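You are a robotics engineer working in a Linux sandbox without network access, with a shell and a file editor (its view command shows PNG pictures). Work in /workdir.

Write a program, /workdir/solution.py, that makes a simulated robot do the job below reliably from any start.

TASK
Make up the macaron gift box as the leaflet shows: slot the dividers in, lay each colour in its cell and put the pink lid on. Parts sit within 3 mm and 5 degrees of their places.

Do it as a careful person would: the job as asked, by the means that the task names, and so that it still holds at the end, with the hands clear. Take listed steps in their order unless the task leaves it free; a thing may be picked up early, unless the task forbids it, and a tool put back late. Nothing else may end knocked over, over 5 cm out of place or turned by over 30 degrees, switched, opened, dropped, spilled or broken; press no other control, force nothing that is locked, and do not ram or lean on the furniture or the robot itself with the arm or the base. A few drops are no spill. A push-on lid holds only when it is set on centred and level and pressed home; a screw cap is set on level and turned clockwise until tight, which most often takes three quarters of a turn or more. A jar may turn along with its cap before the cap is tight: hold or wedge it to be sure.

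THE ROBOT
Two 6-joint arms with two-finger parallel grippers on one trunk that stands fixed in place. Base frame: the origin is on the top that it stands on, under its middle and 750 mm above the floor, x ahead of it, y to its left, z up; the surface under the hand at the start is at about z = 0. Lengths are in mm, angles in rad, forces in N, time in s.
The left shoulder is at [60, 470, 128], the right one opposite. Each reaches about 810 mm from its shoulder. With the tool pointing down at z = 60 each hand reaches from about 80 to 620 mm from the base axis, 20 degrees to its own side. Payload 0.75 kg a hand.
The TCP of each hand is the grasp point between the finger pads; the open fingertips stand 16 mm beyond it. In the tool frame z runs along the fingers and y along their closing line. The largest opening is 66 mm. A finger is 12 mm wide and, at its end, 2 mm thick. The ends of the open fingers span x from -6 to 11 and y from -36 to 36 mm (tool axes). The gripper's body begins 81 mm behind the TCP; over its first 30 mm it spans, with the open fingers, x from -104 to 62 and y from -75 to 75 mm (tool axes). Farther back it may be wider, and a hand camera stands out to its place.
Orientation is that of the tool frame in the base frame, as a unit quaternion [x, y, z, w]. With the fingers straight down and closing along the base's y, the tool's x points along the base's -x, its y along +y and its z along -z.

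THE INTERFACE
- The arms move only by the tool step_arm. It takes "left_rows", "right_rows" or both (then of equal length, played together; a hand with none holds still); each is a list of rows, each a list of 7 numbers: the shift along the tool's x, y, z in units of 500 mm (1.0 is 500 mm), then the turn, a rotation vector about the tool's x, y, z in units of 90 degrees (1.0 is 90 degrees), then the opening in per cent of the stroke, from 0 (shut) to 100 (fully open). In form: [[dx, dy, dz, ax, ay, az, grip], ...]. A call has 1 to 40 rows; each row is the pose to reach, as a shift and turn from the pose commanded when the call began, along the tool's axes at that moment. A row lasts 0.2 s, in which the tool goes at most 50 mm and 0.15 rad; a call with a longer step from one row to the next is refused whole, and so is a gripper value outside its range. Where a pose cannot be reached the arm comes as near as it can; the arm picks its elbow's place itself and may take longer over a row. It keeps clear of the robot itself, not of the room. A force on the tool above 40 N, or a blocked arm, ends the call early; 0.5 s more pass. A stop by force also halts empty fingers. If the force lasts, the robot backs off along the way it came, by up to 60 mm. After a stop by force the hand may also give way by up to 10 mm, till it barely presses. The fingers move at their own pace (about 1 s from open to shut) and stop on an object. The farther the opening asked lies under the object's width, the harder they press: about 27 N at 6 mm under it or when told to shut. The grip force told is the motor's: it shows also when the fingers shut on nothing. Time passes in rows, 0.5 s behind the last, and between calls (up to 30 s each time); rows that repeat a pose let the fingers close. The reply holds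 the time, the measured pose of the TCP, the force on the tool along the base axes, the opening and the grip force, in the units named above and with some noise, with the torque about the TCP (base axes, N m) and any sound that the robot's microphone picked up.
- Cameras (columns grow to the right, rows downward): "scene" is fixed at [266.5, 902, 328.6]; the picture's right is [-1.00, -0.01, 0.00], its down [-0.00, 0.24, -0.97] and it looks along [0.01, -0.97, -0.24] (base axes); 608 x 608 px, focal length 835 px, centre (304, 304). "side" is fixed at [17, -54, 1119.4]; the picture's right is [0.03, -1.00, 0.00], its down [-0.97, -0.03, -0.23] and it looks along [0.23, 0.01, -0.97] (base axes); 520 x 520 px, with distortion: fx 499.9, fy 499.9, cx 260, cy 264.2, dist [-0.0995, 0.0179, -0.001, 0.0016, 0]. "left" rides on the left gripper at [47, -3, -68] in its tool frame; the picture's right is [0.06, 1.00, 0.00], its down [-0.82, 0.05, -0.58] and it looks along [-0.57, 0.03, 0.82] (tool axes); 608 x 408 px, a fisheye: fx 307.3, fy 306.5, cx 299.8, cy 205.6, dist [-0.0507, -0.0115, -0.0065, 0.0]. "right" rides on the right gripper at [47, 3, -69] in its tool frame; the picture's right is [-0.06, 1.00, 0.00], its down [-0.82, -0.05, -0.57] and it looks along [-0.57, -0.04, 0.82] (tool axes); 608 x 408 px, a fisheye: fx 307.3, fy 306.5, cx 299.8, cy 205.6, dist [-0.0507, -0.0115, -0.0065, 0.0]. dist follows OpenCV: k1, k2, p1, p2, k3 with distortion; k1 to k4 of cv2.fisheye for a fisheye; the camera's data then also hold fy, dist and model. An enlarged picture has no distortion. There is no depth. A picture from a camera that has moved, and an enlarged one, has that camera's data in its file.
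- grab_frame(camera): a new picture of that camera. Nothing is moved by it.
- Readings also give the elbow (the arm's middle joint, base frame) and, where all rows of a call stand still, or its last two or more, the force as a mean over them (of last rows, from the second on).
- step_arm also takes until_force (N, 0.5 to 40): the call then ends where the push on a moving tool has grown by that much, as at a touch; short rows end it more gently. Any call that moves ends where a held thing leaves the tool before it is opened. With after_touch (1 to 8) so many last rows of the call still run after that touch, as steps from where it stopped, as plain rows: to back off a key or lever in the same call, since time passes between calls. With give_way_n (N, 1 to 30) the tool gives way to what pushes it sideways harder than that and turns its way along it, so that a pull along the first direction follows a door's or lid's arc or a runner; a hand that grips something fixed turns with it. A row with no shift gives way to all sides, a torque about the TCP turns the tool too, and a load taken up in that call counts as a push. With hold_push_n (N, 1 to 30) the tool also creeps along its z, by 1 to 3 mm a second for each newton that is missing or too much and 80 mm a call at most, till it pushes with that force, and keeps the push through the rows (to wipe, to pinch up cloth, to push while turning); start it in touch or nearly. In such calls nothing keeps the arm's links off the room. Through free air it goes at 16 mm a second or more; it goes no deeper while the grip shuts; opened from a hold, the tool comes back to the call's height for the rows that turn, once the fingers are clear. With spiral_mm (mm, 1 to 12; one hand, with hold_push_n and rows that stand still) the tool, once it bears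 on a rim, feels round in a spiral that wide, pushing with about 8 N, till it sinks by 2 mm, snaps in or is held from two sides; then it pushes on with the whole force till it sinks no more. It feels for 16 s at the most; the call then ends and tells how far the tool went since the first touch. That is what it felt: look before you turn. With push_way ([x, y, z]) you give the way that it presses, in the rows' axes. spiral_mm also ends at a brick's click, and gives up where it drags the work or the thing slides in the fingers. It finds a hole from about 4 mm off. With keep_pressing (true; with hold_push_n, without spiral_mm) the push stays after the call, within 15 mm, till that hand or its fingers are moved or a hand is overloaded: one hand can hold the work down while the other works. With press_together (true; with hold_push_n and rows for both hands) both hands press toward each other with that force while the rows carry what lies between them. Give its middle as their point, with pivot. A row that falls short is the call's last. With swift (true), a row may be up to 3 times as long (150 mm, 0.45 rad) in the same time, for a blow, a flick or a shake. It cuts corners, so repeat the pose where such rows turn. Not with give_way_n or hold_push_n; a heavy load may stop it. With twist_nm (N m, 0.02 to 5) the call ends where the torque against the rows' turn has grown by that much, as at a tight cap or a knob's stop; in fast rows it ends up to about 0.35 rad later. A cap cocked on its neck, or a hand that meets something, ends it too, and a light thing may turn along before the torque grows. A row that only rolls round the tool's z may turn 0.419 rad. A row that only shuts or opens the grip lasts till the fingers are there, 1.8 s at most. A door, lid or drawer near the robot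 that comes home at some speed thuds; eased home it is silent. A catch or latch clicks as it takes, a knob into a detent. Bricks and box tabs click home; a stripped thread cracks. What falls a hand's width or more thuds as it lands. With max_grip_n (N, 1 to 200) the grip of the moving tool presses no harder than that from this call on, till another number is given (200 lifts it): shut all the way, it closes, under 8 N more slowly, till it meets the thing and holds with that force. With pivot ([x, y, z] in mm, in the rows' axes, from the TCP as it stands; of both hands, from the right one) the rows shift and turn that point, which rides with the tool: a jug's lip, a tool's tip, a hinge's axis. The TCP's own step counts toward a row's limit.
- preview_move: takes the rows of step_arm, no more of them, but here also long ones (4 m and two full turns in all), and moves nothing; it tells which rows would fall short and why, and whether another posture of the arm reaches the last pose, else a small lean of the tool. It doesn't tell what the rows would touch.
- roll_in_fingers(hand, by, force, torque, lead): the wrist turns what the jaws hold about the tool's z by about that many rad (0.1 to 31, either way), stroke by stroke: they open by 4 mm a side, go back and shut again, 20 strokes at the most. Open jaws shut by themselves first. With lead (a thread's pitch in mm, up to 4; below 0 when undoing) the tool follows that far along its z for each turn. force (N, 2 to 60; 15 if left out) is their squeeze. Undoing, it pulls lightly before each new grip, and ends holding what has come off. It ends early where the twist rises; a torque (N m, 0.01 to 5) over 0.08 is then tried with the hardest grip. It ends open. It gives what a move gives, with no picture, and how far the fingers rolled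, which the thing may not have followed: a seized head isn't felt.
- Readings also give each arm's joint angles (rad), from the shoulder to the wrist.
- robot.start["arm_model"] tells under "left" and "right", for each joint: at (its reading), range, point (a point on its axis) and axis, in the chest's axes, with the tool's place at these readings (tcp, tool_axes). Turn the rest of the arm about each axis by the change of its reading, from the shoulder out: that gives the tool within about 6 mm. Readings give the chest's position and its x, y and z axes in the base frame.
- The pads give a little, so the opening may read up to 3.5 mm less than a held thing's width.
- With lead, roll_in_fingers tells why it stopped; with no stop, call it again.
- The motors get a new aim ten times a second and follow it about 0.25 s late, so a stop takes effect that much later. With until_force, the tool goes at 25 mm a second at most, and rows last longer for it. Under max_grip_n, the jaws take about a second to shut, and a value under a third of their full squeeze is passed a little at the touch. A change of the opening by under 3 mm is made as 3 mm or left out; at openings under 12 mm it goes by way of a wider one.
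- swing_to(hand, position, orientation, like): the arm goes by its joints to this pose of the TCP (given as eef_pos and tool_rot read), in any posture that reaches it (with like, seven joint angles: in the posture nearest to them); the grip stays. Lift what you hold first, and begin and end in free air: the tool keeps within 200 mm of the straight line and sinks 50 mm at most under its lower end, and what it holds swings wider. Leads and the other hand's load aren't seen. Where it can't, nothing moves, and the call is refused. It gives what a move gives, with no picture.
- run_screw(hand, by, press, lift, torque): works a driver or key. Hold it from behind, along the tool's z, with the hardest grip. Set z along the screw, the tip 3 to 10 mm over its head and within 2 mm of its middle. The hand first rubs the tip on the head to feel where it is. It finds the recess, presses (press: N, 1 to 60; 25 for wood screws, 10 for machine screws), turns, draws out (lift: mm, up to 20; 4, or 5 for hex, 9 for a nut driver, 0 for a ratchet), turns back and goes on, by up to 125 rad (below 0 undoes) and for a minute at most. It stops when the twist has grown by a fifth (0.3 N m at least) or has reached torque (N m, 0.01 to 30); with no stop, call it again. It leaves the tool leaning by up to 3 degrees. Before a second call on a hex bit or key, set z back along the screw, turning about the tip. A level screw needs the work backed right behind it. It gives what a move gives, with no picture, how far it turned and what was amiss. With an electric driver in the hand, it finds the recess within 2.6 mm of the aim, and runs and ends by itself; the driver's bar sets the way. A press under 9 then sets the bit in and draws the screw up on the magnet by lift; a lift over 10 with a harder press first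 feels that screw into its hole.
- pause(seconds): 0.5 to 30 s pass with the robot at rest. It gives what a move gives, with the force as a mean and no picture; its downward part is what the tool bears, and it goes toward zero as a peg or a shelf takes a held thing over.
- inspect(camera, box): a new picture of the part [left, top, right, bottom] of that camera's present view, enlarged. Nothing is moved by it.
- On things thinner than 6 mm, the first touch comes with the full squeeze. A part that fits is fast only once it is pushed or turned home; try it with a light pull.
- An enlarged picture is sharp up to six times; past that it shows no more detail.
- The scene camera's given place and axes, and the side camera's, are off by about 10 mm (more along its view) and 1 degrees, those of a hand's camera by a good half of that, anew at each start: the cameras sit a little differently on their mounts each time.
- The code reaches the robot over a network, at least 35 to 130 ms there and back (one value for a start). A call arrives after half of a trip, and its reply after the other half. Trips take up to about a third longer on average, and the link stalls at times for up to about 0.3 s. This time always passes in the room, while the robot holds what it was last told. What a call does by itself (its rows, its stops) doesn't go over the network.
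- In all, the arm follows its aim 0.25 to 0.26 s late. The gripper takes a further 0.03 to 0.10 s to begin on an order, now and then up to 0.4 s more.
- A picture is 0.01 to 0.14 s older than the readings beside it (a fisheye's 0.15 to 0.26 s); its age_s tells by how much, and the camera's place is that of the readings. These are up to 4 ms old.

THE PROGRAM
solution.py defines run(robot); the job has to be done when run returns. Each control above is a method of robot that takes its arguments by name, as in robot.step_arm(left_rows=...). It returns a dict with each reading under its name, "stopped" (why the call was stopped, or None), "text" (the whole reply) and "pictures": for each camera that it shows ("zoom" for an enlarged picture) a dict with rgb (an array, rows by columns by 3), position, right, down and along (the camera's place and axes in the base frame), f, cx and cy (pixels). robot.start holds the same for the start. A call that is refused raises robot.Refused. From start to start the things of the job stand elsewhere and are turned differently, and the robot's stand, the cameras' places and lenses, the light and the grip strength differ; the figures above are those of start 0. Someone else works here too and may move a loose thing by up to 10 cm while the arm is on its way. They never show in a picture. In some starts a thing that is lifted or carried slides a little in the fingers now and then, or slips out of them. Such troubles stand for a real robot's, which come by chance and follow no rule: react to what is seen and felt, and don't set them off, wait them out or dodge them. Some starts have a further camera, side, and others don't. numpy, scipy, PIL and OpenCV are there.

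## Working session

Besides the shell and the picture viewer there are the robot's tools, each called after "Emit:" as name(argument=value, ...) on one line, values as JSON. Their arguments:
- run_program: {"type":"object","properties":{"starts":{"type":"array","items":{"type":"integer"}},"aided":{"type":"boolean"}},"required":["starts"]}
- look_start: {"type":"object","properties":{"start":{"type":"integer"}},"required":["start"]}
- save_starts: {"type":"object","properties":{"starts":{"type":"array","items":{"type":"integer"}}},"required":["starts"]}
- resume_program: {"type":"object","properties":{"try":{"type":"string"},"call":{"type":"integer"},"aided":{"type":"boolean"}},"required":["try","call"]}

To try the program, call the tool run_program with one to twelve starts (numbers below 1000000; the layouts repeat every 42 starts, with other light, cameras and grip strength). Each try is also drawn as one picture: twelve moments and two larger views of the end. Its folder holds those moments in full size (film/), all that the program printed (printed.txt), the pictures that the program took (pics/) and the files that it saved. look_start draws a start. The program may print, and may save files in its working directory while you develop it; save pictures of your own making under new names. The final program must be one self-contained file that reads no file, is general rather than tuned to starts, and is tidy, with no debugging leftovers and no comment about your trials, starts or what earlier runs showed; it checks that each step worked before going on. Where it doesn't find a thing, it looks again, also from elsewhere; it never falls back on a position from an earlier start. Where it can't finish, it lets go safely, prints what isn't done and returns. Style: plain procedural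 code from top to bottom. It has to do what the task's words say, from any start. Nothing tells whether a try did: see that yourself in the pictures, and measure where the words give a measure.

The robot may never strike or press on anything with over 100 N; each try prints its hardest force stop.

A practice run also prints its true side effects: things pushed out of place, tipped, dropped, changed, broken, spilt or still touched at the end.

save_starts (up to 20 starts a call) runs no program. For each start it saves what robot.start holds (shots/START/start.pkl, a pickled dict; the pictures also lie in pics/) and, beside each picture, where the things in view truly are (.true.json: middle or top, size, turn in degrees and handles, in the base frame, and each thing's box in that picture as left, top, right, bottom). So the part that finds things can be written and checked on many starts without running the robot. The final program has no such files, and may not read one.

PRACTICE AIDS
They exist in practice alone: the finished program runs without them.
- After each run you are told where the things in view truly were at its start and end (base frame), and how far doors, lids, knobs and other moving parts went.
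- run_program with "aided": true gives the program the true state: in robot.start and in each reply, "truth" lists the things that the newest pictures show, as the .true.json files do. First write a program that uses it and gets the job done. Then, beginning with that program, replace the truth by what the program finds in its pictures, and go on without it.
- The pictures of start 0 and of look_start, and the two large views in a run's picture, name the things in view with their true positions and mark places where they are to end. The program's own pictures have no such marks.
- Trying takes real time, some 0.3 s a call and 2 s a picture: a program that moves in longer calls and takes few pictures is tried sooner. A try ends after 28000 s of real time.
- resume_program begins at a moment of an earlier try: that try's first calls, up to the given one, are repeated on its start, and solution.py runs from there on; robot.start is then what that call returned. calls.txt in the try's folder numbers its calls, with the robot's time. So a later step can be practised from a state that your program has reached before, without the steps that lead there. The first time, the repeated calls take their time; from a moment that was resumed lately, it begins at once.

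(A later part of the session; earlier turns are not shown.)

```bash
cd /workdir && cat src/c_vision.py src/d_arms.py
```

```text
# ---------------------------------------------------------------- cameras and colours

def camera_pose(picture):
    axes = np.transpose([picture['right'], picture['down'], picture['along']])
    return frame(picture['position'], Rotation.from_matrix(axes).as_rotvec())


def fisheye_radius(view, angle):
    return angle * np.polyval(list(view['dist'][::-1]) + [1], angle * angle)


def project(view, points):
    """The pixels of points that are given in the camera's axes."""
    x, y, z = np.atleast_2d(points).T
    if view.get('model') == 'fisheye':
        radius = np.hypot(x, y) + 1e-9
        scale = fisheye_radius(view, np.minimum(np.arctan2(radius, z), 1.45)) / radius
    else:
        scale = 1 / np.maximum(z, 1e-3)
    return np.c_[view['f'] * x * scale + view['cx'], view.get('fy', view['f']) * y * scale + view['cy']]


def rays(view, pixels):
    x, y = ((pixels - (view['cx'], view['cy'])) / (view['f'], view.get('fy', view['f']))).T
    radius = np.hypot(x, y) + 1e-9
    if view.get('model') == 'fisheye':
        angles = np.linspace(0, 1.45, 600)
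        angle = np.interp(radius, fisheye_radius(view, angles), angles)
    else:
        angle = np.arctan(radius)
    return np.c_[np.sin(angle) * x / radius, np.sin(angle) * y / radius, np.cos(angle)]


def in_picture(view, pixels):
    height, width = view['rgb'].shape[:2]
    inside = np.all((pixels > 4) & (pixels < (width - 5, height - 5)), 1)
    if view.get('model') == 'fisheye':
        inside &= np.linalg.norm(pixels - (width / 2, height / 2), axis=1) < width / 2 - 8
    return inside


def chroma(colours):
    logs = np.log(np.maximum(colours, 0) + 0.02)
    return np.stack([logs[..., 0] - logs[..., 1], logs[..., 2] - logs[..., 1]], -1)


def table_colour(pictures):
    """The table's colour in a camera: the greenest of the colours that fill much of its pictures."""
    colours = np.concatenate([cv2.GaussianBlur(picture['rgb'].astype(np.float32), (0, 0), 1)[::2, ::2].reshape(-1, 3)
                              for picture in pictures])
    colours = colours[(colours[:, 1] > 60) & (colours.max(1) < 250)]
    tints = chroma(colours)
    counts, reds, blues = np.histogram2d(*tints.T, bins=80, range=[(-0.8, 0.8)] * 2)
    counts = cv2.GaussianBlur(counts, (0, 0), 1)
    peaks = np.argwhere((counts >= cv2.dilate(counts, np.ones((5, 5)))) & (counts > 0.2 * counts.max()))
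    row, column = min(peaks, key=lambda peak: 2 * peak[0] + peak[1])
    centre = np.array([reds[row], blues[column]]) + 0.01
    for _ in range(3):
        near = np.linalg.norm(tints - centre, axis=1) < 0.05
        centre = tints[near].mean(0)
    return (np.exp([centre[0], 0, centre[1]]) * np.median(colours[near, 1])).astype(np.float32)


def likeness(colours, material):
    """How well colours, given as shares of the table's colour, suit a material: from 0 to 1."""
    light = colours[..., 1] + 0.3 * colours[..., 0]
    if material == FINGER:
        return np.clip((0.65 - light) / 0.2, 0, 1)
    if material == OTHER:
        return np.zeros(light.shape)
    start, end, tolerance = (np.array(part) for part in TINTS[material])
    tints = chroma(colours) - start
    share = np.clip(tints @ (end - start) / np.sum((end - start) ** 2), 0, 1)
    miss = np.sum((tints - share[..., None] * (end - start)) ** 2, -1) / tolerance ** 2
    darkest = 0.25 if material in (TABLE, CARD) else 0.1
    return np.exp(-0.5 * miss) * np.clip((light - darkest) / 0.12, 0, 1)


# ---------------------------------------------------------------- fitting models to pictures

def cast(scene, directions):
    """What rays from the camera meet: its distance, material, index in the scene, and whether it faces up."""
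    count = len(directions)
    depth, material = np.full(count, np.inf), np.full(count, TABLE)
    owner, lit = np.full(count, -1), np.ones(count, bool)
    for index, (shape, pose) in enumerate(scene):
        centre = apply(pose, shape['centre'])
        outside = centre @ centre - shape['radius'] ** 2
        near = np.flatnonzero(directions @ centre > (np.sqrt(outside) if outside > 0 else -np.inf))
        if not len(near):
            continue
        back, planes = inverse(pose).astype(np.float32), shape['planes']
        slope = planes[..., :3] @ (back[:3, :3] @ directions[near].T.astype(np.float32))
        slope[np.abs(slope) < 1e-7] = 1e-7
        crossing = -(planes[..., :3] @ back[:3, 3] + planes[..., 3])[..., None] / slope
        entries = np.where(slope < 0, crossing, -np.inf)
        enter = entries.max(1)
        enter[(enter > np.where(slope > 0, crossing, np.inf).min(1)) | (enter < 0)] = np.inf
        hit = np.flatnonzero(enter.min(0) < depth[near])
        first, ray = enter[:, hit].argmin(0), near[hit]
        depth[ray], material[ray], owner[ray] = enter[first, hit], shape['materials'][first], index
        lit[ray] = planes[first, entries[first, :, hit].argmax(1), 2] > 0.9
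    return depth, material, owner, lit


def pick(samples, chosen):
    return {key: values[chosen] for key, values in samples.items()}


def expected_edges(view, scene, members, edges, pose):
    """Points along the edges where the picture should change from one material to another.

    The edges belong to the first so many members of the scene and are given in the frame pose.
    """
    ways = edges[:, 1] - edges[:, 0]
    probes = edges[:, :1] + ways[:, None] * np.linspace(0, 1, 5)[:, None]
    paths = project(view, apply(pose, probes.reshape(-1, 3))).reshape(len(edges), -1, 2)
    lengths = np.minimum(np.linalg.norm(np.diff(paths, axis=1), axis=2).sum(1), 1500) + 1e-6
    marks = np.arange(2, lengths.sum(), 4.0)
    which = np.searchsorted(np.cumsum(lengths), marks)
    points = edges[which, 1] - ways[which] * ((np.cumsum(lengths)[which] - marks) / lengths[which])[:, None]
    seen = apply(pose, points)
    pixels = project(view, seen)
    tangents = project(view, apply(pose, points + 1e-3 * ways[which])) - pixels
    normals = tangents[:, ::-1] * (-1, 1) / (np.linalg.norm(tangents, axis=1, keepdims=True) + 1e-12)
    samples = pick(dict(points=points, seen=seen, pixels=pixels, normals=normals),
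                   (seen[:, 2] > 5) & in_picture(view, pixels))
    distances = np.linalg.norm(samples['seen'], axis=1)
    samples = pick(samples, cast(scene, samples['seen'] / distances[:, None])[0] > distances - 0.3)
    across = samples['pixels'][:, None] + np.array([[-2], [-0.15], [0.15], [2]]) * samples['normals'][:, None]
    _, sides, owner, lit = (part.reshape(-1, 4) for part in cast(scene, rays(view, across.reshape(-1, 2))))
    own = (owner >= 0) & (owner < members)
    plain = (sides[:, 0] == sides[:, 1]) & (sides[:, 2] == sides[:, 3])
    crease = (sides == PINK).all(1) & (lit[:, 0] == lit[:, 1]) & (lit[:, 1] != lit[:, 2]) & (lit[:, 2] == lit[:, 3])
    samples.update(sides=sides[:, 1:3], own=own[:, 1:3] & (sides[:, 1:3] != OTHER), lit=lit[:, 2])
    return pick(samples, plain & ((sides[:, 1] != sides[:, 2]) | crease) & samples['own'].any(1))


def find_edges(view, samples, reach):
    """How far along its normal each expected edge lies in the picture, and how clear it is there."""
    steps = np.arange(-2 * reach - 9, 2 * reach + 10) / 2
    middle = np.arange(9, len(steps) - 9)
    offsets, scores = np.zeros((2, len(samples['pixels'])))
    for pair in np.unique(samples['sides'], axis=0):
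        chosen = np.all(samples['sides'] == pair, 1)
        group, rows = pick(samples, chosen), np.arange(chosen.sum())
        spots = group['pixels'][:, None] + steps[:, None] * group['normals'][:, None]
        aside = group['normals'][:, None, ::-1] * (1.5, -1.5)
        colours = np.maximum(sum(cv2.remap(view['image'], (spots + way * aside).astype(np.float32), None,
                                           cv2.INTER_CUBIC) for way in (-1, 0, 1)) / 3, 0)
        flanks = [sum(colours[:, middle + way * step] for step in (3, 4, 5)) / 3 for way in (-1, 1)]
        by_light = pair[0] == pair[1] or FINGER in pair or set(pair) == {TABLE, SLATE}
        brighter = np.log((flanks[1].sum(2) + 0.1) / (flanks[0].sum(2) + 0.1))
        if by_light:
            rising = np.where(group['lit'] if pair[0] == pair[1] else np.full(len(rows), pair[0] > pair[1]), 1, -1)
            contrast = rising[:, None] * brighter / 0.4
        else:
            contrast = np.linalg.norm(chroma(flanks[1]) - chroma(flanks[0]), axis=2)
            contrast /= 0.15 if pair.max() in (SLATE, CARD, BEIGE) else 0.3
            if pair.max() in COLOUR_NAMES:
                contrast += np.maximum(0, np.sign(pair[1] - pair[0]) * brighter) / 0.8
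        suit = np.tanh(np.maximum(contrast, 0))
        for side in (0, 1):
            unlike = np.where(group['own'][:, side, None], 0, 0.6 * (1 - likeness(flanks[side], pair[1 - side])))
            suit = suit * np.sqrt(np.maximum(likeness(flanks[side], pair[side]), unlike))
        best = np.argmax(suit * (1 - 0.3 * (steps[middle] / (reach + 1)) ** 2), 1)
        if by_light:
            weights = np.outer(rising, (1, 1, 1))
        else:
            dull, vivid = (flanks[side][rows, best] for side in np.argsort(pair))
            in_shade = (pair.max() in COLOUR_NAMES) & (dull.sum(1) < 0.6 * vivid.sum(1))
            alike = np.where(in_shade, 1, np.sum(dull * vivid, 1) / (np.sum(dull * dull, 1) + 1e-6))
            weights = (vivid - alike[:, None] * dull) * np.sign(pair[1] - pair[0])
        signal = np.einsum('nsc,nc->ns', colours, weights)
        slope = np.zeros_like(signal)
        slope[:, 2:-2] = signal[:, 3:-1] + signal[:, 4:] - signal[:, 1:-3] - signal[:, :-4]
        window = middle[best][:, None] + np.arange(-5, 6)
        peak = window[rows, slope[rows[:, None], window].argmax(1)]
        before, top, after = (slope[rows, peak + way] for way in (-1, 0, 1))
        between = (after - before) / np.maximum(2 * (2 * top - before - after), 1e-9)
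        offsets[chosen], scores[chosen] = steps[peak] + 0.5 * np.clip(between, -1, 1), suit[rows, best]
    return offsets, scores


def fit(view, name, slack, start=None, along=()):
    """Moves a thing's model until its edges lie on those in the picture.

    The slack tells how far its pose may be off, along and about its own axes. Other things that hide
    parts of it can go along. Returns the pose and the share of the expected edges that were found there.
    """
    to_camera, back = inverse(view['pose']), inverse(things[name]['pose'])
    members = {other: back @ things[other]['pose'] for other in family(name) + list(along)}
    edges = np.concatenate([apply(within, things[other]['shape']['edges']) for other, within in members.items()
                            if other == name or name != 'box'])
    around = [(thing['shape'], to_camera @ thing['pose']) for other, thing in things.items() if other not in members]
    start = to_camera @ (things[name]['pose'] if start is None else start)
    slack, change = np.array(slack, float), np.zeros(6)
    reach = int(np.clip(1.5 * slack[:3].max() * view['f'] / np.linalg.norm(start[:3, 3]), 6, 28))
    nudges = np.diag([0.01] * 3 + [1e-4] * 3)

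    def along_normals(change):
        seen = apply(start @ frame(change[:3], change[3:]), found['points'])
        return np.sum(project(view, seen) * found['normals'], 1)

    for sweep in range(14):
        pose = start @ frame(change[:3], change[3:])
        scene = [(things[other]['shape'], pose @ within) for other, within in members.items()] + around
        samples = expected_edges(view, scene, len(members), edges, pose)
        offsets, scores = find_edges(view, samples, reach)
        found = pick(samples, scores > 0.4)
        if len(found['points']) < 10:
            return view['pose'] @ start, 0
        before = along_normals(change)
        goal = before + offsets[scores > 0.4]
        rough = np.maximum(1, 0.5 * view['f'] / np.linalg.norm(found['seen'], axis=1))
        for step in range(6):
            now = along_normals(change)
            slopes = np.transpose([(along_normals(change + nudge) - now) / nudge.sum() for nudge in nudges])
            weighted = slopes.T / (np.maximum(0.25 * rough, reach / 2 * 0.7 ** step) ** 2 + (now - goal) ** 2) / 4
            change = change - np.linalg.solve(weighted @ slopes + np.diag(slack ** -2),
                                              weighted @ (now - goal) + change / slack ** 2)
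        now = along_normals(change)
        moved = np.abs(now - before).max()
        if moved < 0.4 and reach == 2:
            break
        if moved < reach / 3 or sweep > 7:
            reach = max(2, reach // 2)
    share = np.sum(np.abs(now - goal) < 1.2 * rough) / max(len(scores), 25)
    TRACE(view, name, samples, scores, now - goal, share, change)  #dev
    return view['pose'] @ start @ frame(change[:3], change[3:]), share



def best_fit(*results):
    return max(results, key=lambda result: result[1])

# ---------------------------------------------------------------- the arms

def set_up_arm(robot, hand):
    """Takes an arm's joints and its camera's nominal mount from what the robot tells at the start."""
    model = robot.start['arm_model'][hand]
    joints = [index for index, axis in enumerate(model['axis']) if np.any(axis)]
    axes = np.array(model['axis'], float)[joints]
    chest = np.array(robot.start['chest position'])
    tool = frame(chest + model['tcp'], Rotation.from_matrix(np.transpose(model['tool_axes'])).as_rotvec())
    mount = inverse(tool) @ camera_pose(robot.start['pictures'][hand])
    angles = np.array(model['at'])[joints]
    arms[hand] = dict(axes=axes / np.linalg.norm(axes, axis=1)[:, None], points=chest + np.array(model['point'])[joints],
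                      first_angles=angles, first_tool=tool, limits=np.array(model['range'])[joints],
                      mount=mount, errors=np.zeros(16), angles=angles, command=None, moves=10, opening=FULL_GAP,
                      load=None, gap=robot.start[hand + '_finger_gap'], white=np.ones(3, np.float32), balks=[])
    arms[hand]['command'] = angles + 0.85 * droop(hand, angles)
    add_thing(hand, hand_shape(), tool)
    for side in (-1, 1):
        add_thing(f'{hand} finger {side}', finger_shape(side), tool, hand)
    note_hand(hand)


def read_tool(hand, angles):
    """The tool's pose as the robot reads it at these joint angles, and its Jacobian."""
    arm, pose, axes, points = arms[hand], np.eye(4), [], []
    for axis, point, turn in zip(arm['axes'], arm['points'], angles - arm['first_angles']):
        axes.append(pose[:3, :3] @ axis)
        points.append(apply(pose, point))
        joint = frame(turn=axis * turn)
        joint[:3, 3] = point - joint[:3, :3] @ point
        pose = pose @ joint
    pose = pose @ arm['first_tool']
    return pose, np.c_[np.cross(axes, pose[:3, 3] - points), axes].T


def true_tool(hand, angles, errors=None):
    """The same with the arm's errors: joint offsets, sag, and a misfit at the hand."""
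    errors = arms[hand]['errors'] if errors is None else errors
    sag = np.r_[0, errors[6:10], 0] * read_tool(hand, angles)[1][2] / 500
    pose, jacobian = read_tool(hand, angles + errors[:6] + sag)
    return pose @ frame(errors[10:13], errors[13:]), jacobian


def droop(hand, angles):
    """How far the commands have to lead the joints to bear the arm's own weight."""
    levers = read_tool(hand, angles)[1][2] / 500
    return np.array([0, 0.028 * levers[1] - 0.01 * levers[2], 0.015 * levers[2], 0, 0, 0])


def solve(hand, target, angles, kinematics=true_tool):
    """The joint angles near the given ones that bring the tool to a pose, or None."""
    for _ in range(30):
        pose, jacobian = kinematics(hand, angles)
        miss = difference(pose, target)
        if np.abs(miss * (1, 1, 1, 200, 200, 200)).max() < 0.01:
            return angles
        step = np.linalg.lstsq(jacobian, miss, rcond=1e-7)[0]
        angles = angles + step / max(1, np.abs(step).max() / 0.4)
    return None


def other_hand(hand):
    return HANDS[1 - HANDS.index(hand)]


def shoulder(hand):
    return arms[hand]['points'][1]


def bearing(hand, point):
    """The heading from an arm's shoulder to a point."""
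    return np.arctan2(point[1] - shoulder(hand)[1], point[0] - shoulder(hand)[0])


def posture(hand, target):
    """The joint angles for a tool pose, with the elbow up; None if that is not well within reach."""
    arm = arms[hand]
    wrist = apply(target, (0, 0, -200))
    if not 130 < np.linalg.norm((wrist - shoulder(hand))[:2]) < np.linalg.norm(wrist - shoulder(hand)) + 1 < 597:
        return None
    outward = bearing(hand, wrist)
    seed = np.array([outward, 0.3, 1.3, 0, 1.5, wrap(outward - heading_of(target) + np.pi)])
    angles = solve(hand, target, seed * (arm['axes'][0, 2], 1, 1, 1, 1, arm['axes'][0, 2]))
    if angles is None:
        return None
    angles = wrap(angles)
    inside = np.all((angles > arm['limits'][:, 0] + 0.05) & (angles < arm['limits'][:, 1] - 0.05))
    return angles if inside and angles[2] > 0.33 and angles[4] > 0.3 else None


def elbow_jut(hand, angles):
    """How much nearer than is safe an elbow comes to the wall on the right."""
    arm = arms[hand]
    swing, tilt = (frame(turn=arm['axes'][joint] * (angles - arm['first_angles'])[joint]) for joint in (0, 1))
    elbow = shoulder(hand) + apply(swing @ tilt, arm['points'][2] - shoulder(hand))
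    return max(0, room['wall'] + 93 - elbow[1])


def off_the_wall(hand, angles):
    """The same joint angles, or ones with the hand so much farther out that the elbow clears the wall."""
    pose = true_tool(hand, angles)[0]
    outward = upright((0, 0, 0), bearing(hand, pose[:3, 3]))[:3, 0]
    while elbow_jut(hand, angles) > 0:
        pose = frame((0.5 + elbow_jut(hand, angles) / 2) * outward) @ pose
        angles, before = solve(hand, pose, angles), angles
        if angles is None:
            return before
    return angles


def crowding(target):
    """How far a hand at this pose juts toward the leaflet at the table's back, the trunk or an arm's foot."""
    corners = apply(target, [(30, 78, -85), (30, -78, -85), (-30, 78, -85), (-30, -78, -85),
                             (-135, 0, -150), (-104, 40, -85), (-104, -40, -85), (70, 0, -70)])
    x, y, z = corners.T
    leaflet = np.minimum(np.minimum(x - 0.5 * z - 430, 300 - np.abs(y)), 320 - z)
    feet = min(np.linalg.norm((corners[:4] - shoulder(hand))[:, :2], axis=1).min() for hand in HANDS)
    return max(0, leaflet.max(), (110 - np.hypot(x, y)).max(), 110 - feet)


def reachable(hand, targets):
    return all(posture(hand, target) is not None for target in targets)


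def easiest(hand, options, cost=lambda option: 0):
    """Of several options, each a list of tool poses, the index of the one that the arm reaches most easily."""
    rated = []
    for index, option in enumerate(options):
        postures = [posture(hand, target) for target in option]
        if all(angles is not None for angles in postures):
            rolls = [arms[hand]['angles'][5]] + [angles[5] for angles in postures]
            effort = np.abs(np.diff(rolls)).sum() + 10 * max(0, np.abs(rolls[1:]).max() - 2.4)
            squeeze = sum(map(crowding, option)) + max(elbow_jut(hand, angles) for angles in postures) / 3
            balks = sum(np.linalg.norm(difference(pose, target) * (1, 1, 0, 100, 100, 100)) < 30
                        for pose in arms[hand]['balks'] for target in option)
            rated.append((effort + squeeze + 30 * balks + cost(option), index))
    require(rated, f'the {hand} hand does not reach its work')
    return min(rated)[1]


def note_hand(hand):
    """Puts the hand, its fingers and its load where the newest readings say."""
    tool = true_tool(hand, arms[hand]['angles'])[0]
    place(hand, tool)
    for side in (-1, 1):
        things[f'{hand} finger {side}']['pose'] = tool @ frame((0, side * arms[hand]['gap'] / 2, 0))


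def note_readings(reply):
    for hand, arm in arms.items():
        pose = frame(reply[hand + '_eef_pos'], Rotation.from_quat(reply[hand + '_tool_rot']).as_rotvec())
        seed = np.delete(reply[hand + '_joint angles'], 2)
        angles = solve(hand, pose, seed, read_tool)
        arm.update(angles=seed if angles is None else angles, gap=reply[hand + '_finger_gap'])
        note_hand(hand)


def check_load(hand, reply):
    """Ends the attempt if what a hand held has slipped out."""
    name = arms[hand]['load']
    if name and ('left the tool' in (reply['stopped'] or '') or arms[hand]['gap'] < things[name]['width'] / 2):
        arms[hand]['load'] = things[name]['on'] = None
        raise RuntimeError(f'the {name} slipped out of the fingers')


def drive(robot, hand, commands, **limits):
    """Sends joint commands as rows. Returns whether all of them ran to their end."""
    arm = arms[hand]
    for first in range(0, len(commands), 40):
        back = inverse(read_tool(hand, arm['command'])[0])
        rows = [twist(back @ read_tool(hand, command)[0]) / np.repeat((500, np.pi / 2), 3)
                for command in commands[first:first + 40]]
        rows = [row.tolist() + [float(np.clip(100 * arm['opening'] / FULL_GAP, 0, 100))] for row in rows]
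        reply = robot.step_arm(**{hand + '_rows': rows}, **limits)
        note_readings(reply)
        arm['command'] = commands[first:first + 40][-1]
        cut_short = reply['stopped'] or f'{hand} hand out of reach' in reply['text']
        if cut_short:
            NOTE('cut short', hand, reply['stopped'], reply['text'][-420:-130] if not reply['stopped'] else '')  #dev
            arm.update(command=arm['angles'] + 0.5 * droop(hand, arm['angles']), moves=0)
        check_load(hand, reply)
        if cut_short:
            arm['balks'].append(things[hand]['pose'])
            return False
    return True


def move(robot, hand, target, pace=35, touching=False, **limits):
    """Moves the tool along a straight line, by at most pace mm a row. Returns whether it went all the way.

    Friction leaves each joint some play behind its command, so the command leads it by that much.
    Where the joints come to rest corrects the known command, unless the tool is touching something.
    """
    arm, goal = arms[hand], posture(hand, target)
    if goal is None:
        NOTE('no posture', hand, target[:3, 3], heading_of(target))  #dev
        return False
    start, origin = arm['angles'], things[hand]['pose'][:3, 3]
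    distance = np.linalg.norm(target[:3, 3] - origin)
    turn = np.linalg.norm(difference(things[hand]['pose'], target)[3:])
    count = int(1.3 * max(distance / pace, turn / 0.1, np.abs(goal - start).max() / 0.1)) + 1
    shares = np.arange(1, count + 1) / count
    angles, commands = start, [arm['command']]
    for share in shares - 0.5 * np.sin(2 * np.pi * shares) / (2 * np.pi):
        between = start + share * (goal - start)
        pose = true_tool(hand, between)[0]
        pose[:3, 3] = origin + share * (target[:3, 3] - origin)
        previous, angles = angles, solve(hand, pose, between)
        angles = off_the_wall(hand, between if angles is None else angles)
        command = angles + droop(hand, angles) + PLAY * np.clip((angles - previous) * count / 0.002, -1, 1)
        step = difference(read_tool(hand, commands[-1])[0], read_tool(hand, command)[0])
        parts = int(max(np.linalg.norm(step[:3]) / 46, np.linalg.norm(step[3:]) / 0.135)) + 1
        commands += list(np.linspace(commands[-1], command, parts + 1)[1:])
    if not drive(robot, hand, commands[1:] + commands[-1:], **limits):
        return False
    if not touching:
        arm['moves'] += 1
        arm['command'] = arm['command'] - max(0.06, 0.7 / arm['moves']) * np.clip(angles - arm['angles'], -0.02, 0.02)
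    ERR(hand, angles, touching, distance)  #dev
    return True


def settle(robot, hand, target, tolerance=(0.8, 1.2), pace=20):
    """Moves in free air, and corrects until the tool is within a tolerance sideways and in height."""
    for _ in range(6):
        if not move(robot, hand, target, pace):
            return False
        miss = difference(things[hand]['pose'], target)
        if np.linalg.norm(miss[:2]) < tolerance[0] and abs(miss[2]) < tolerance[1] and np.abs(miss[3:]).max() < 0.008:
            break
    return True


def set_fingers(robot, hand, opening, force=200):
    """Opens or shuts the fingers while the arm stands still. Returns the gap at which they stop."""
    arms[hand]['opening'] = opening
    drive(robot, hand, [arms[hand]['command']] * 3, max_grip_n=force)
    for _ in range(6):
        gap = arms[hand]['gap']
        drive(robot, hand, [arms[hand]['command']])
        if abs(arms[hand]['gap'] - gap) < 0.3:
            break
    return arms[hand]['gap']


def rise(robot, hand, height, pace=20):
    """Lifts the fingertips to a height, and draws them inward where that is out of reach."""
    pose = things[hand]['pose']
    climb = height - apply(pose, FINGERTIP)[2]
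    outward = upright((0, 0, 0), bearing(hand, pose[:3, 3]))[:3, 0]
    for inward in range(0, 200, 10):
        target = frame(np.array((0, 0, climb)) - inward * outward) @ pose
        if climb > 1 and posture(hand, target) is not None:
            return move(robot, hand, target, pace)
    return climb <= 1


def travel(robot, hand, target, height=75, pace=35):
    """Goes to a pose without letting the fingertips sink under a height on the way."""
    rise(robot, hand, height)
    above = raised(target, max(0, height - apply(target, FINGERTIP)[2]))
    if above[2, 3] > target[2, 3] + 3 and posture(hand, above) is not None:
        move(robot, hand, above, pace)
    return move(robot, hand, target, pace)


def park(robot, hand):
    """Draws a hand back to its own side of the table."""
    target = pointing(shoulder(hand) * (0, 0.9, 0) + (290, 0, 190), 0)
    if np.linalg.norm(difference(things[hand]['pose'], target)[:3]) > 30:
        travel(robot, hand, target, 110)
```

```bash
cd /workdir && cat src/e_finding.py src/z_run.py
```

```text
# ---------------------------------------------------------------- finding things

UNSEEN = frame((0, 0, -1000))
RESTING = (10, 10, 2, 0.01, 0.01, 0.08)
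UNSURE = (25, 25, 25, 0.08, 0.08, 0.15)
ASKEW = (15, 15, 15, 0.15, 0.15, 0.15)
LEVEL = (0.001, 0.001, 0.001)
GRID = np.stack(np.meshgrid(np.arange(-100, 780, 4), np.arange(-700, 700, 4), indexing='ij'), -1)


def as_view(hand, picture):
    """A picture with its camera's true pose, and with its colours as shares of the table's."""
    arm = arms[hand]
    return dict(picture, hand=hand, angles=arm['angles'], pose=things[hand]['pose'] @ arm['mount'],
                image=picture['rgb'] / arm['white'])


def take_view(robot, hand):
    return as_view(hand, robot.grab_frame(camera=hand)['pictures'][hand])


def enlarged_view(robot, hand, point, radius):
    """An enlarged picture of the room round a point."""
    lens = robot.start['pictures'][hand]
    seen = apply(inverse(things[hand]['pose'] @ arms[hand]['mount']), point)
    half = min(200, radius * lens['f'] / np.linalg.norm(seen))
    middle = np.clip(project(lens, seen)[0], half, np.array(lens['rgb'].shape[1::-1]) - half)
    part = [int(value) for value in np.r_[middle - half, middle + half]]
    return as_view(hand, robot.inspect(camera=hand, box=part)['pictures']['zoom'])


def find_mount(hand, view):
    """Finds how a camera truly sits on its hand from where it sees the fingertips."""
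    tool, best = things[hand]['pose'], (None, 0)
    for shift in ((0, 0), (8, 0), (-8, 0), (0, 8), (0, -8), (8, 8), (-8, -8), (8, -8), (-8, 8)):
        if best[1] < 0.8:
            best = best_fit(best, fit(view, hand, (8, 8, 8, 0.015, 0.015, 0.015), tool @ frame(shift + (0,))))
    if best[1] > 0.6:
        arms[hand]['mount'] = inverse(best[0]) @ view['pose']
    return best[1] > 0.6


def viewpoint(hand, point, heading=None, distance=190, lean=0):
    """A tool pose from which the camera sees a point just short of the fingertips.

    The tool leans outward by the given angle, or by the nearest one at which the arm gets there.
    """
    outward = bearing(hand, point)
    heading = outward if heading is None else heading
    for back in range(0, 300, 50):
        for angle in sorted(np.arange(-0.5, 1, 0.1), key=lambda angle: abs(angle - lean)):
            aim = upright(point, outward) @ frame(turn=(0, -angle, 0)) @ upright((0, 0, 0), heading - outward)
            target = aim @ frame((22 - 0.36 * distance, 0, distance), (0, np.pi, 0))
            target[:3, 3] -= back * upright((0, 0, 0), outward)[:3, 0]
            angles = posture(hand, target)
            if angles is not None and not elbow_jut(hand, angles):
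                return target
    return things[hand]['pose']


def sweep(robot, hand, outward=0.45, stops=(180, 330, 480, 610)):
    """Pictures along the table, on a line so far from its middle toward the hand's shoulder."""
    views = []
    for ahead in stops:
        travel(robot, hand, viewpoint(hand, (ahead, outward * shoulder(hand)[1], 0), 0, 300))
        views.append(take_view(robot, hand))
    return views


def from_above(view, height):
    """The colours that a picture shows at the points of the grid, and how steeply it sees them (0: not at all)."""
    hand = view['hand']
    camera = true_tool(hand, view['angles'])[0] @ arms[hand]['mount']
    points = np.c_[GRID.reshape(-1, 2), np.full(GRID.size // 2, height)]
    steep = (camera[2, 3] - height) / np.linalg.norm(points - camera[:3, 3], axis=1)
    seen = apply(inverse(camera), points)
    pixels = project(view, seen)
    clear = in_picture(view, pixels) & (steep > 0.5)
    for foot in ((0, 0, 0), shoulder('left'), shoulder('right')):
        clear &= np.linalg.norm((points - foot)[:, :2], axis=1) > 100
    to_camera = inverse(things[hand]['pose'] @ arms[hand]['mount'])
    scene = [(things[name]['shape'], to_camera @ things[name]['pose']) for name in family(hand)]
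    clear[clear] = cast(scene, seen[clear] / np.linalg.norm(seen[clear], axis=1)[:, None])[2] < 0
    colours = cv2.remap(cv2.GaussianBlur(view['image'], (0, 0), 1), pixels.reshape(GRID.shape).astype(np.float32),
                        None, cv2.INTER_LINEAR)
    return colours, (steep * clear).reshape(GRID.shape[:2])


def mosaic(views, height):
    """The table from above, each spot from the picture that sees it most steeply, and which spots are seen."""
    colours, steep = map(np.array, zip(*(from_above(view, height) for view in views)))
    return np.take_along_axis(colours, steep.argmax(0)[None, ..., None], 0)[0], steep.max(0) > 0


def find_wall(views):
    """Notes where the table ends on the right, which is where the wall stands."""
    colours, seen = mosaic(views, 0)
    table = ((likeness(colours, TABLE) > 0.5) & seen)[(GRID[:, 0, 0] > 200) & (GRID[:, 0, 0] < 640)].mean(0)
    across = GRID[0, :, 1]
    room['wall'] = across[(across < room['wall']) & (table < 0.25)].max(initial=-660)
    NOTE('wall', room['wall'])  #dev


def rectangle(half, heading, hole=(-1, -1)):
    """A filter that takes the mean over a turned rectangle of the grid, less a hole in it."""
    span = np.arange(-36, 37) * 4
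    x, y = np.meshgrid(span, span, indexing='ij')
    along = np.abs(x * np.cos(heading) + y * np.sin(heading))
    across = np.abs(y * np.cos(heading) - x * np.sin(heading))
    inside = (along <= half[0]) & (across <= half[1]) & ((along > hole[0]) | (across > hole[1]))
    return (inside / inside.sum()).astype(np.float32)


def peaks(scores, least, apart):
    """The grid indices of the highest scores that lie some mm apart, best first."""
    scores, found = scores.copy(), []
    while scores.max() > least and len(found) < 6:
        found.append(np.unravel_index(scores.argmax(), scores.shape))
        scores[np.linalg.norm(GRID - GRID[found[-1]], axis=2) < apart] = -np.inf
    return found


def candidates(views, name):
    """The likeliest poses of a thing in some pictures, by its colours and outline from above."""
    if 'macaron' in name:
        colours, seen = mosaic(views, 19)
        like = (likeness(colours, things[name]['shape']['materials'][0]) * seen).astype(np.float32)
        disc = cv2.filter2D(like, -1, rectangle((13, 13), 0))
        scores = disc - cv2.filter2D(like, -1, rectangle((34, 34), 0, (26, 26)))
        scores[(np.linalg.norm(GRID - shoulder('left')[:2], axis=2) > 600) | (GRID[..., 1] > 535)] = 0
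        for twin in things:
            if twin != name and twin[:-1] == name[:-1]:
                scores[np.linalg.norm(GRID - things[twin]['pose'][:2, 3], axis=2) < 28] = 0
        return [frame((*GRID[peak], FLOOR)) for peak in peaks(scores, 0.4, 34)[:3]]
    half, hole, materials, height = {'box': ((102, 52), (-1, -1), (CARD, GOLD, BLUE, BEIGE, RED, ORANGE), 13),
                                     'lid': ((106, 56), (88, 38), (PINK, WINE), 22),
                                     'rack': ((65, 62), (-1, -1), (SLATE, GOLD), 8)}[name]
    colours, seen = mosaic(views, height)
    like = np.where(seen, np.max([likeness(colours, material) for material in materials], 0), 0.25)
    table = np.where(seen, likeness(colours, TABLE), 0.5)
    headings = np.arange(0, np.pi, np.pi / 36)
    scores = np.array([cv2.filter2D(like, -1, rectangle(half, heading, hole))
                       * cv2.filter2D(table, -1, rectangle(np.add(half, 24), heading, np.add(half, 8)))
                       for heading in headings])
    return [upright((*GRID[peak], 0), headings[scores[:, peak[0], peak[1]].argmax()])
            for peak in peaks(scores.max(0), 0.15, 80)[:3]]


def nearest_turn(pose, old, turns):
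    """The pose of a thing that looks the same so many times a turn, turned to lie nearest to its old one."""
    step = 2 * np.pi / turns
    return pose @ upright((0, 0, 0), step * np.round(wrap(heading_of(old) - heading_of(pose)) / step))


def search(view, name, slack):
    """Looks for a thing anywhere near the middle of a picture. Returns its pose and the share of its edges."""
    old, best = things[name]['pose'], (None, 0)
    for start in candidates([view], name)[:2]:
        start = nearest_turn(start, old, 2)
        for turn in (0, np.pi / 2, np.pi, -np.pi / 2) if name == 'rack' else (0,):
            best = best_fit(best, fit(view, name, slack, start @ upright((0, 0, 0), turn)))
        if best[1] > 0.75:
            break
    return best


def look(robot, hand, name, slack=RESTING):
    """Takes a picture and notes where a thing stands in it. Returns whether it was found."""
    view, thing = take_view(robot, hand), things[name]
    if 'macaron' in name:
        return recognise_macaron(view, name)
    expected = thing['pose'] if slack is ASKEW else upright(thing['pose'][:3, 3] * (1, 1, 0), heading_of(thing['pose']))
    pose, share = fit(view, name, slack, expected)
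    if share < 0.7 or name == 'rack' and slack is UNSURE:
        pose, share = best_fit((pose, share), search(view, name, np.maximum(slack, (15, 15, 0, 0, 0, 0.1))))
    if share < 0.5:
        return False
    if slack is RESTING and np.linalg.norm(pose[:2, 3] - expected[:2, 3]) > 8:
        thing['touches'] += 1
        NOTE('MOVED', name, (pose - expected)[:3, 3], round(share, 2))  #dev
    place(name, pose)
    sightings.append(dict(hand=hand, angles=view['angles'], spot=(name, thing['touches']),
                          seen=inverse(view['pose']) @ pose))
    return True


def recognise_macaron(view, name):
    """Notes where a macaron lies in a picture: as expected, elsewhere, or on top of other things."""
    old = things[name]['pose']
    pose, share = fit(view, name, (8, 8, 2) + LEVEL, upright(old[:3, 3], heading_of(old)))
    for spot in candidates([view], name)[:2] if share < 0.7 else ():
        for height in (0, 12, 24):
            start = upright(raised(spot, height)[:3, 3], heading_of(old))
            pose, share = best_fit((pose, share), fit(view, name, (8, 8, 3) + LEVEL, start))
    NOTE('recognise', name, round(share, 2), pose[:3, 3], (pose - old)[:3, 3])  #dev
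    if share > 0.45:
        place(name, pose)
    return share > 0.45


def refine(view, name, slack, least=0.55):
    """Corrects a thing's pose from a picture that should show it. Returns whether it is about there."""
    pose, share = fit(view, name, slack)
    NOTE('refine', view['hand'], name, round(share, 2), twist(inverse(things[name]['pose']) @ pose) * (1, 1, 1, 57.3, 57.3, 57.3))  #dev
    if share > least:
        place(name, pose)
    return share > least


def calibrate():
    """Finds the errors of the arms under which the sightings agree and show the things flat on the table."""
    spread = np.tile(np.r_[0.02, 0.02, 0.02, 0.05, 0.05, 0.05, [0.015] * 4, 1, 1, 1, [0.005] * 3], len(HANDS))
    spots = {sighting['spot'] for sighting in sightings}
    groups = [[sighting['spot'] == spot for sighting in sightings] for spot in spots]

    def misfits(shares):
        errors = dict(zip(HANDS, np.split(shares * spread, len(HANDS))))
        poses = np.array([true_tool(sighting['hand'], sighting['angles'], errors[sighting['hand']])[0]
                          @ arms[sighting['hand']]['mount'] @ sighting['seen'] for sighting in sightings])
        parts = [shares, poses[:, 2, 3], 200 * poses[:, 2, :2].ravel()]
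        for group in groups:
            headings = np.arctan2(poses[group, 1, 0], poses[group, 0, 0])
            flat = np.c_[poses[group, :2, 3], 150 * wrap(2 * (headings - headings[0]))]
            parts.append((flat - flat.mean(0)).ravel())
        return np.concatenate(parts)

    result = least_squares(misfits, np.concatenate([arms[hand]['errors'] for hand in HANDS]) / spread,
                           loss='soft_l1', f_scale=2, max_nfev=15)
    for hand, errors in zip(HANDS, np.split(result.x * spread, len(HANDS))):
        arms[hand]['errors'] = errors
        note_hand(hand)
    for sighting in sightings:
        name, touches = sighting['spot']
        if touches == things[name]['touches']:
            place(name, true_tool(sighting['hand'], sighting['angles'])[0] @ arms[sighting['hand']]['mount']
                  @ sighting['seen'])
    NOTE('calibrated', len(sightings), np.sqrt(np.mean(result.fun[32:] ** 2)).round(2), np.abs(result.fun[32:]).max().round(1))  #dev


def is_unseen(name):
    return things[name]['pose'][2, 3] < -100


def look_from_above(robot, hand, name, slack, pose, turn):
    """Looks for a thing at a pose, with the camera across it and then turned by an angle."""
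    place(name, nearest_turn(pose, things[name]['pose'], 2))
    outward = bearing(hand, pose[:3, 3])
    across = 0 if 'macaron' in name else wrap(2 * (heading_of(pose) - outward) + np.pi) / 2
    travel(robot, hand, viewpoint(hand, pose[:3, 3] * (1, 1, 0), outward + across + turn))
    return look(robot, hand, name, slack)


def find(robot, hand, name, slack=RESTING, views=None):
    """Looks at a thing from above. If it isn't there, looks over the table for it and tries again."""
    park(robot, other_hand(hand))
    last = things[name]['pose']
    spots = candidates(views, name) if views else [] if is_unseen(name) else [last]
    for turn in (0, 0.8):
        if any(look_from_above(robot, hand, name, slack, pose, turn) for pose in spots):
            return
        if not turn:
            views = sweep(robot, hand, 0.45, (40, 180, 330, 480, 610)) + sweep(robot, hand, 0, (400, 200))
            spots = candidates(views, name)
    place(name, last)
    raise RuntimeError(f'the {name} is not to be seen')


def survey(robot, hand, names):
    """Finds the named things, and looks at them from several sides to calibrate the arm.

    Returns the pictures of the hand's side of the table.
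    """
    park(robot, other_hand(hand))
    views = sweep(robot, hand)
    arms[hand]['white'] = table_colour(views)
    for view in views:
        view['image'] = view['rgb'] / arms[hand]['white']
    require(find_mount(hand, views[-1]), f'the {hand} fingers are not to be seen')
    for name in names:
        find(robot, hand, name, UNSURE, views if is_unseen(name) else None)
        calibrate()
        for turn, distance, lean in ((1.4, 150, 0), (-1.4, 160, 0.1), (0, 150, 0.4))[:3 if name == 'box' else 1]:
            point = things[name]['pose'][:3, 3]
            travel(robot, hand, viewpoint(hand, point, bearing(hand, point) + turn, distance, lean))
            look(robot, hand, name, UNSURE)
        calibrate()
    return views


# ---------------------------------------------------------------- the job

def set_up(robot):
    """Starts afresh, with the things that are yet to be found far under the table."""
    for store in (arms, things, sightings):
        store.clear()
    room.update(wall=-570, post=None)
    for hand in HANDS:
        set_up_arm(robot, hand)
    add_thing('box', box_shape(), UNSEEN)
    add_thing('lid', lid_shape(), UNSEEN)
    add_thing('rack', rack_shape(), UNSEEN)
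    for row, name in enumerate(SEATS):
        shape = divider_shape(48.5, [0], False) if row else divider_shape(98.5, [-50, 0, 50], True)
        add_thing(name, shape, UNSEEN @ frame((0, 48 - 32 * row, 8)), 'rack')
    for name, cell in MACARONS.items():
        add_thing(name, macaron_shape(PLAN[cell]), UNSEEN)
    add_thing('black macaron', macaron_shape(FINGER), UNSEEN)


def look_round(robot, anew):
    """Calibrates both arms on the things, and notes where the macarons seem to be."""
    if anew:
        sightings.clear()
    find_wall(survey(robot, 'right', ['box', 'rack', 'lid']))
    views = survey(robot, 'left', ['box'])
    for name in [name for name in things if 'macaron' in name]:
        place(name, (candidates(views, name) + [UNSEEN])[0])
        NOTE('spot', name, things[name]['pose'][:3, 3])  #dev


def withdraw(robot):
    """Lifts both hands off the work, and draws the empty ones back. A box in the hand is set down."""
    for hand in sorted(HANDS, key=lambda hand: things[hand]['pose'][2, 3]):
        if arms[hand]['load'] == 'box':
            put_back(robot, hand)
        if arms[hand]['load']:
            rise(robot, hand, 85, 10)
        else:
            lift_off(robot, hand)
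            park(robot, hand)


def leave(robot, anew):
    """Puts back what the hands still hold, and takes them clear of the work."""
    withdraw(robot)
    for hand in HANDS:
        if arms[hand]['load']:
            put_back(robot, hand)
            park(robot, hand)


def attempt(robot, step, *arguments):
    """Does a step, and begins it anew with a fresh look where something goes wrong. Returns whether it is done."""
    for number in range(7):
        try:
            if number:
                withdraw(robot)
            step(robot, number > 0, *arguments)
            return True
        except (RuntimeError, ValueError, robot.Refused) as trouble:
            print(f'Trouble: {trouble}.')
            NOTE('TROUBLE', trouble, '' if type(trouble) is RuntimeError else _tb.format_exc())  #dev
            if 'slipped' in str(trouble) and 'divider' in str(trouble): return DEV_LOOK(robot)  #dev
    return False


def run(robot):
    set_up(robot)
    steps = [('finding the things', look_round)]
    steps += [(f'the {name}', slot_in, name) for name in SEATS]
    steps += [(f'the {name}', lay_macaron, name) for name in MACARONS]
    steps += [(f'the last look at the {name}', lay_macaron, name) for name in MACARONS]
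    steps += [('the lid', put_lid_on)]
    while steps and attempt(robot, *steps[0][1:]):
        steps.pop(0)
    attempt(robot, leave)
    print('Not done: ' + ', '.join(step[0] for step in steps) + '.' if steps else 'The gift box is made up.')
```

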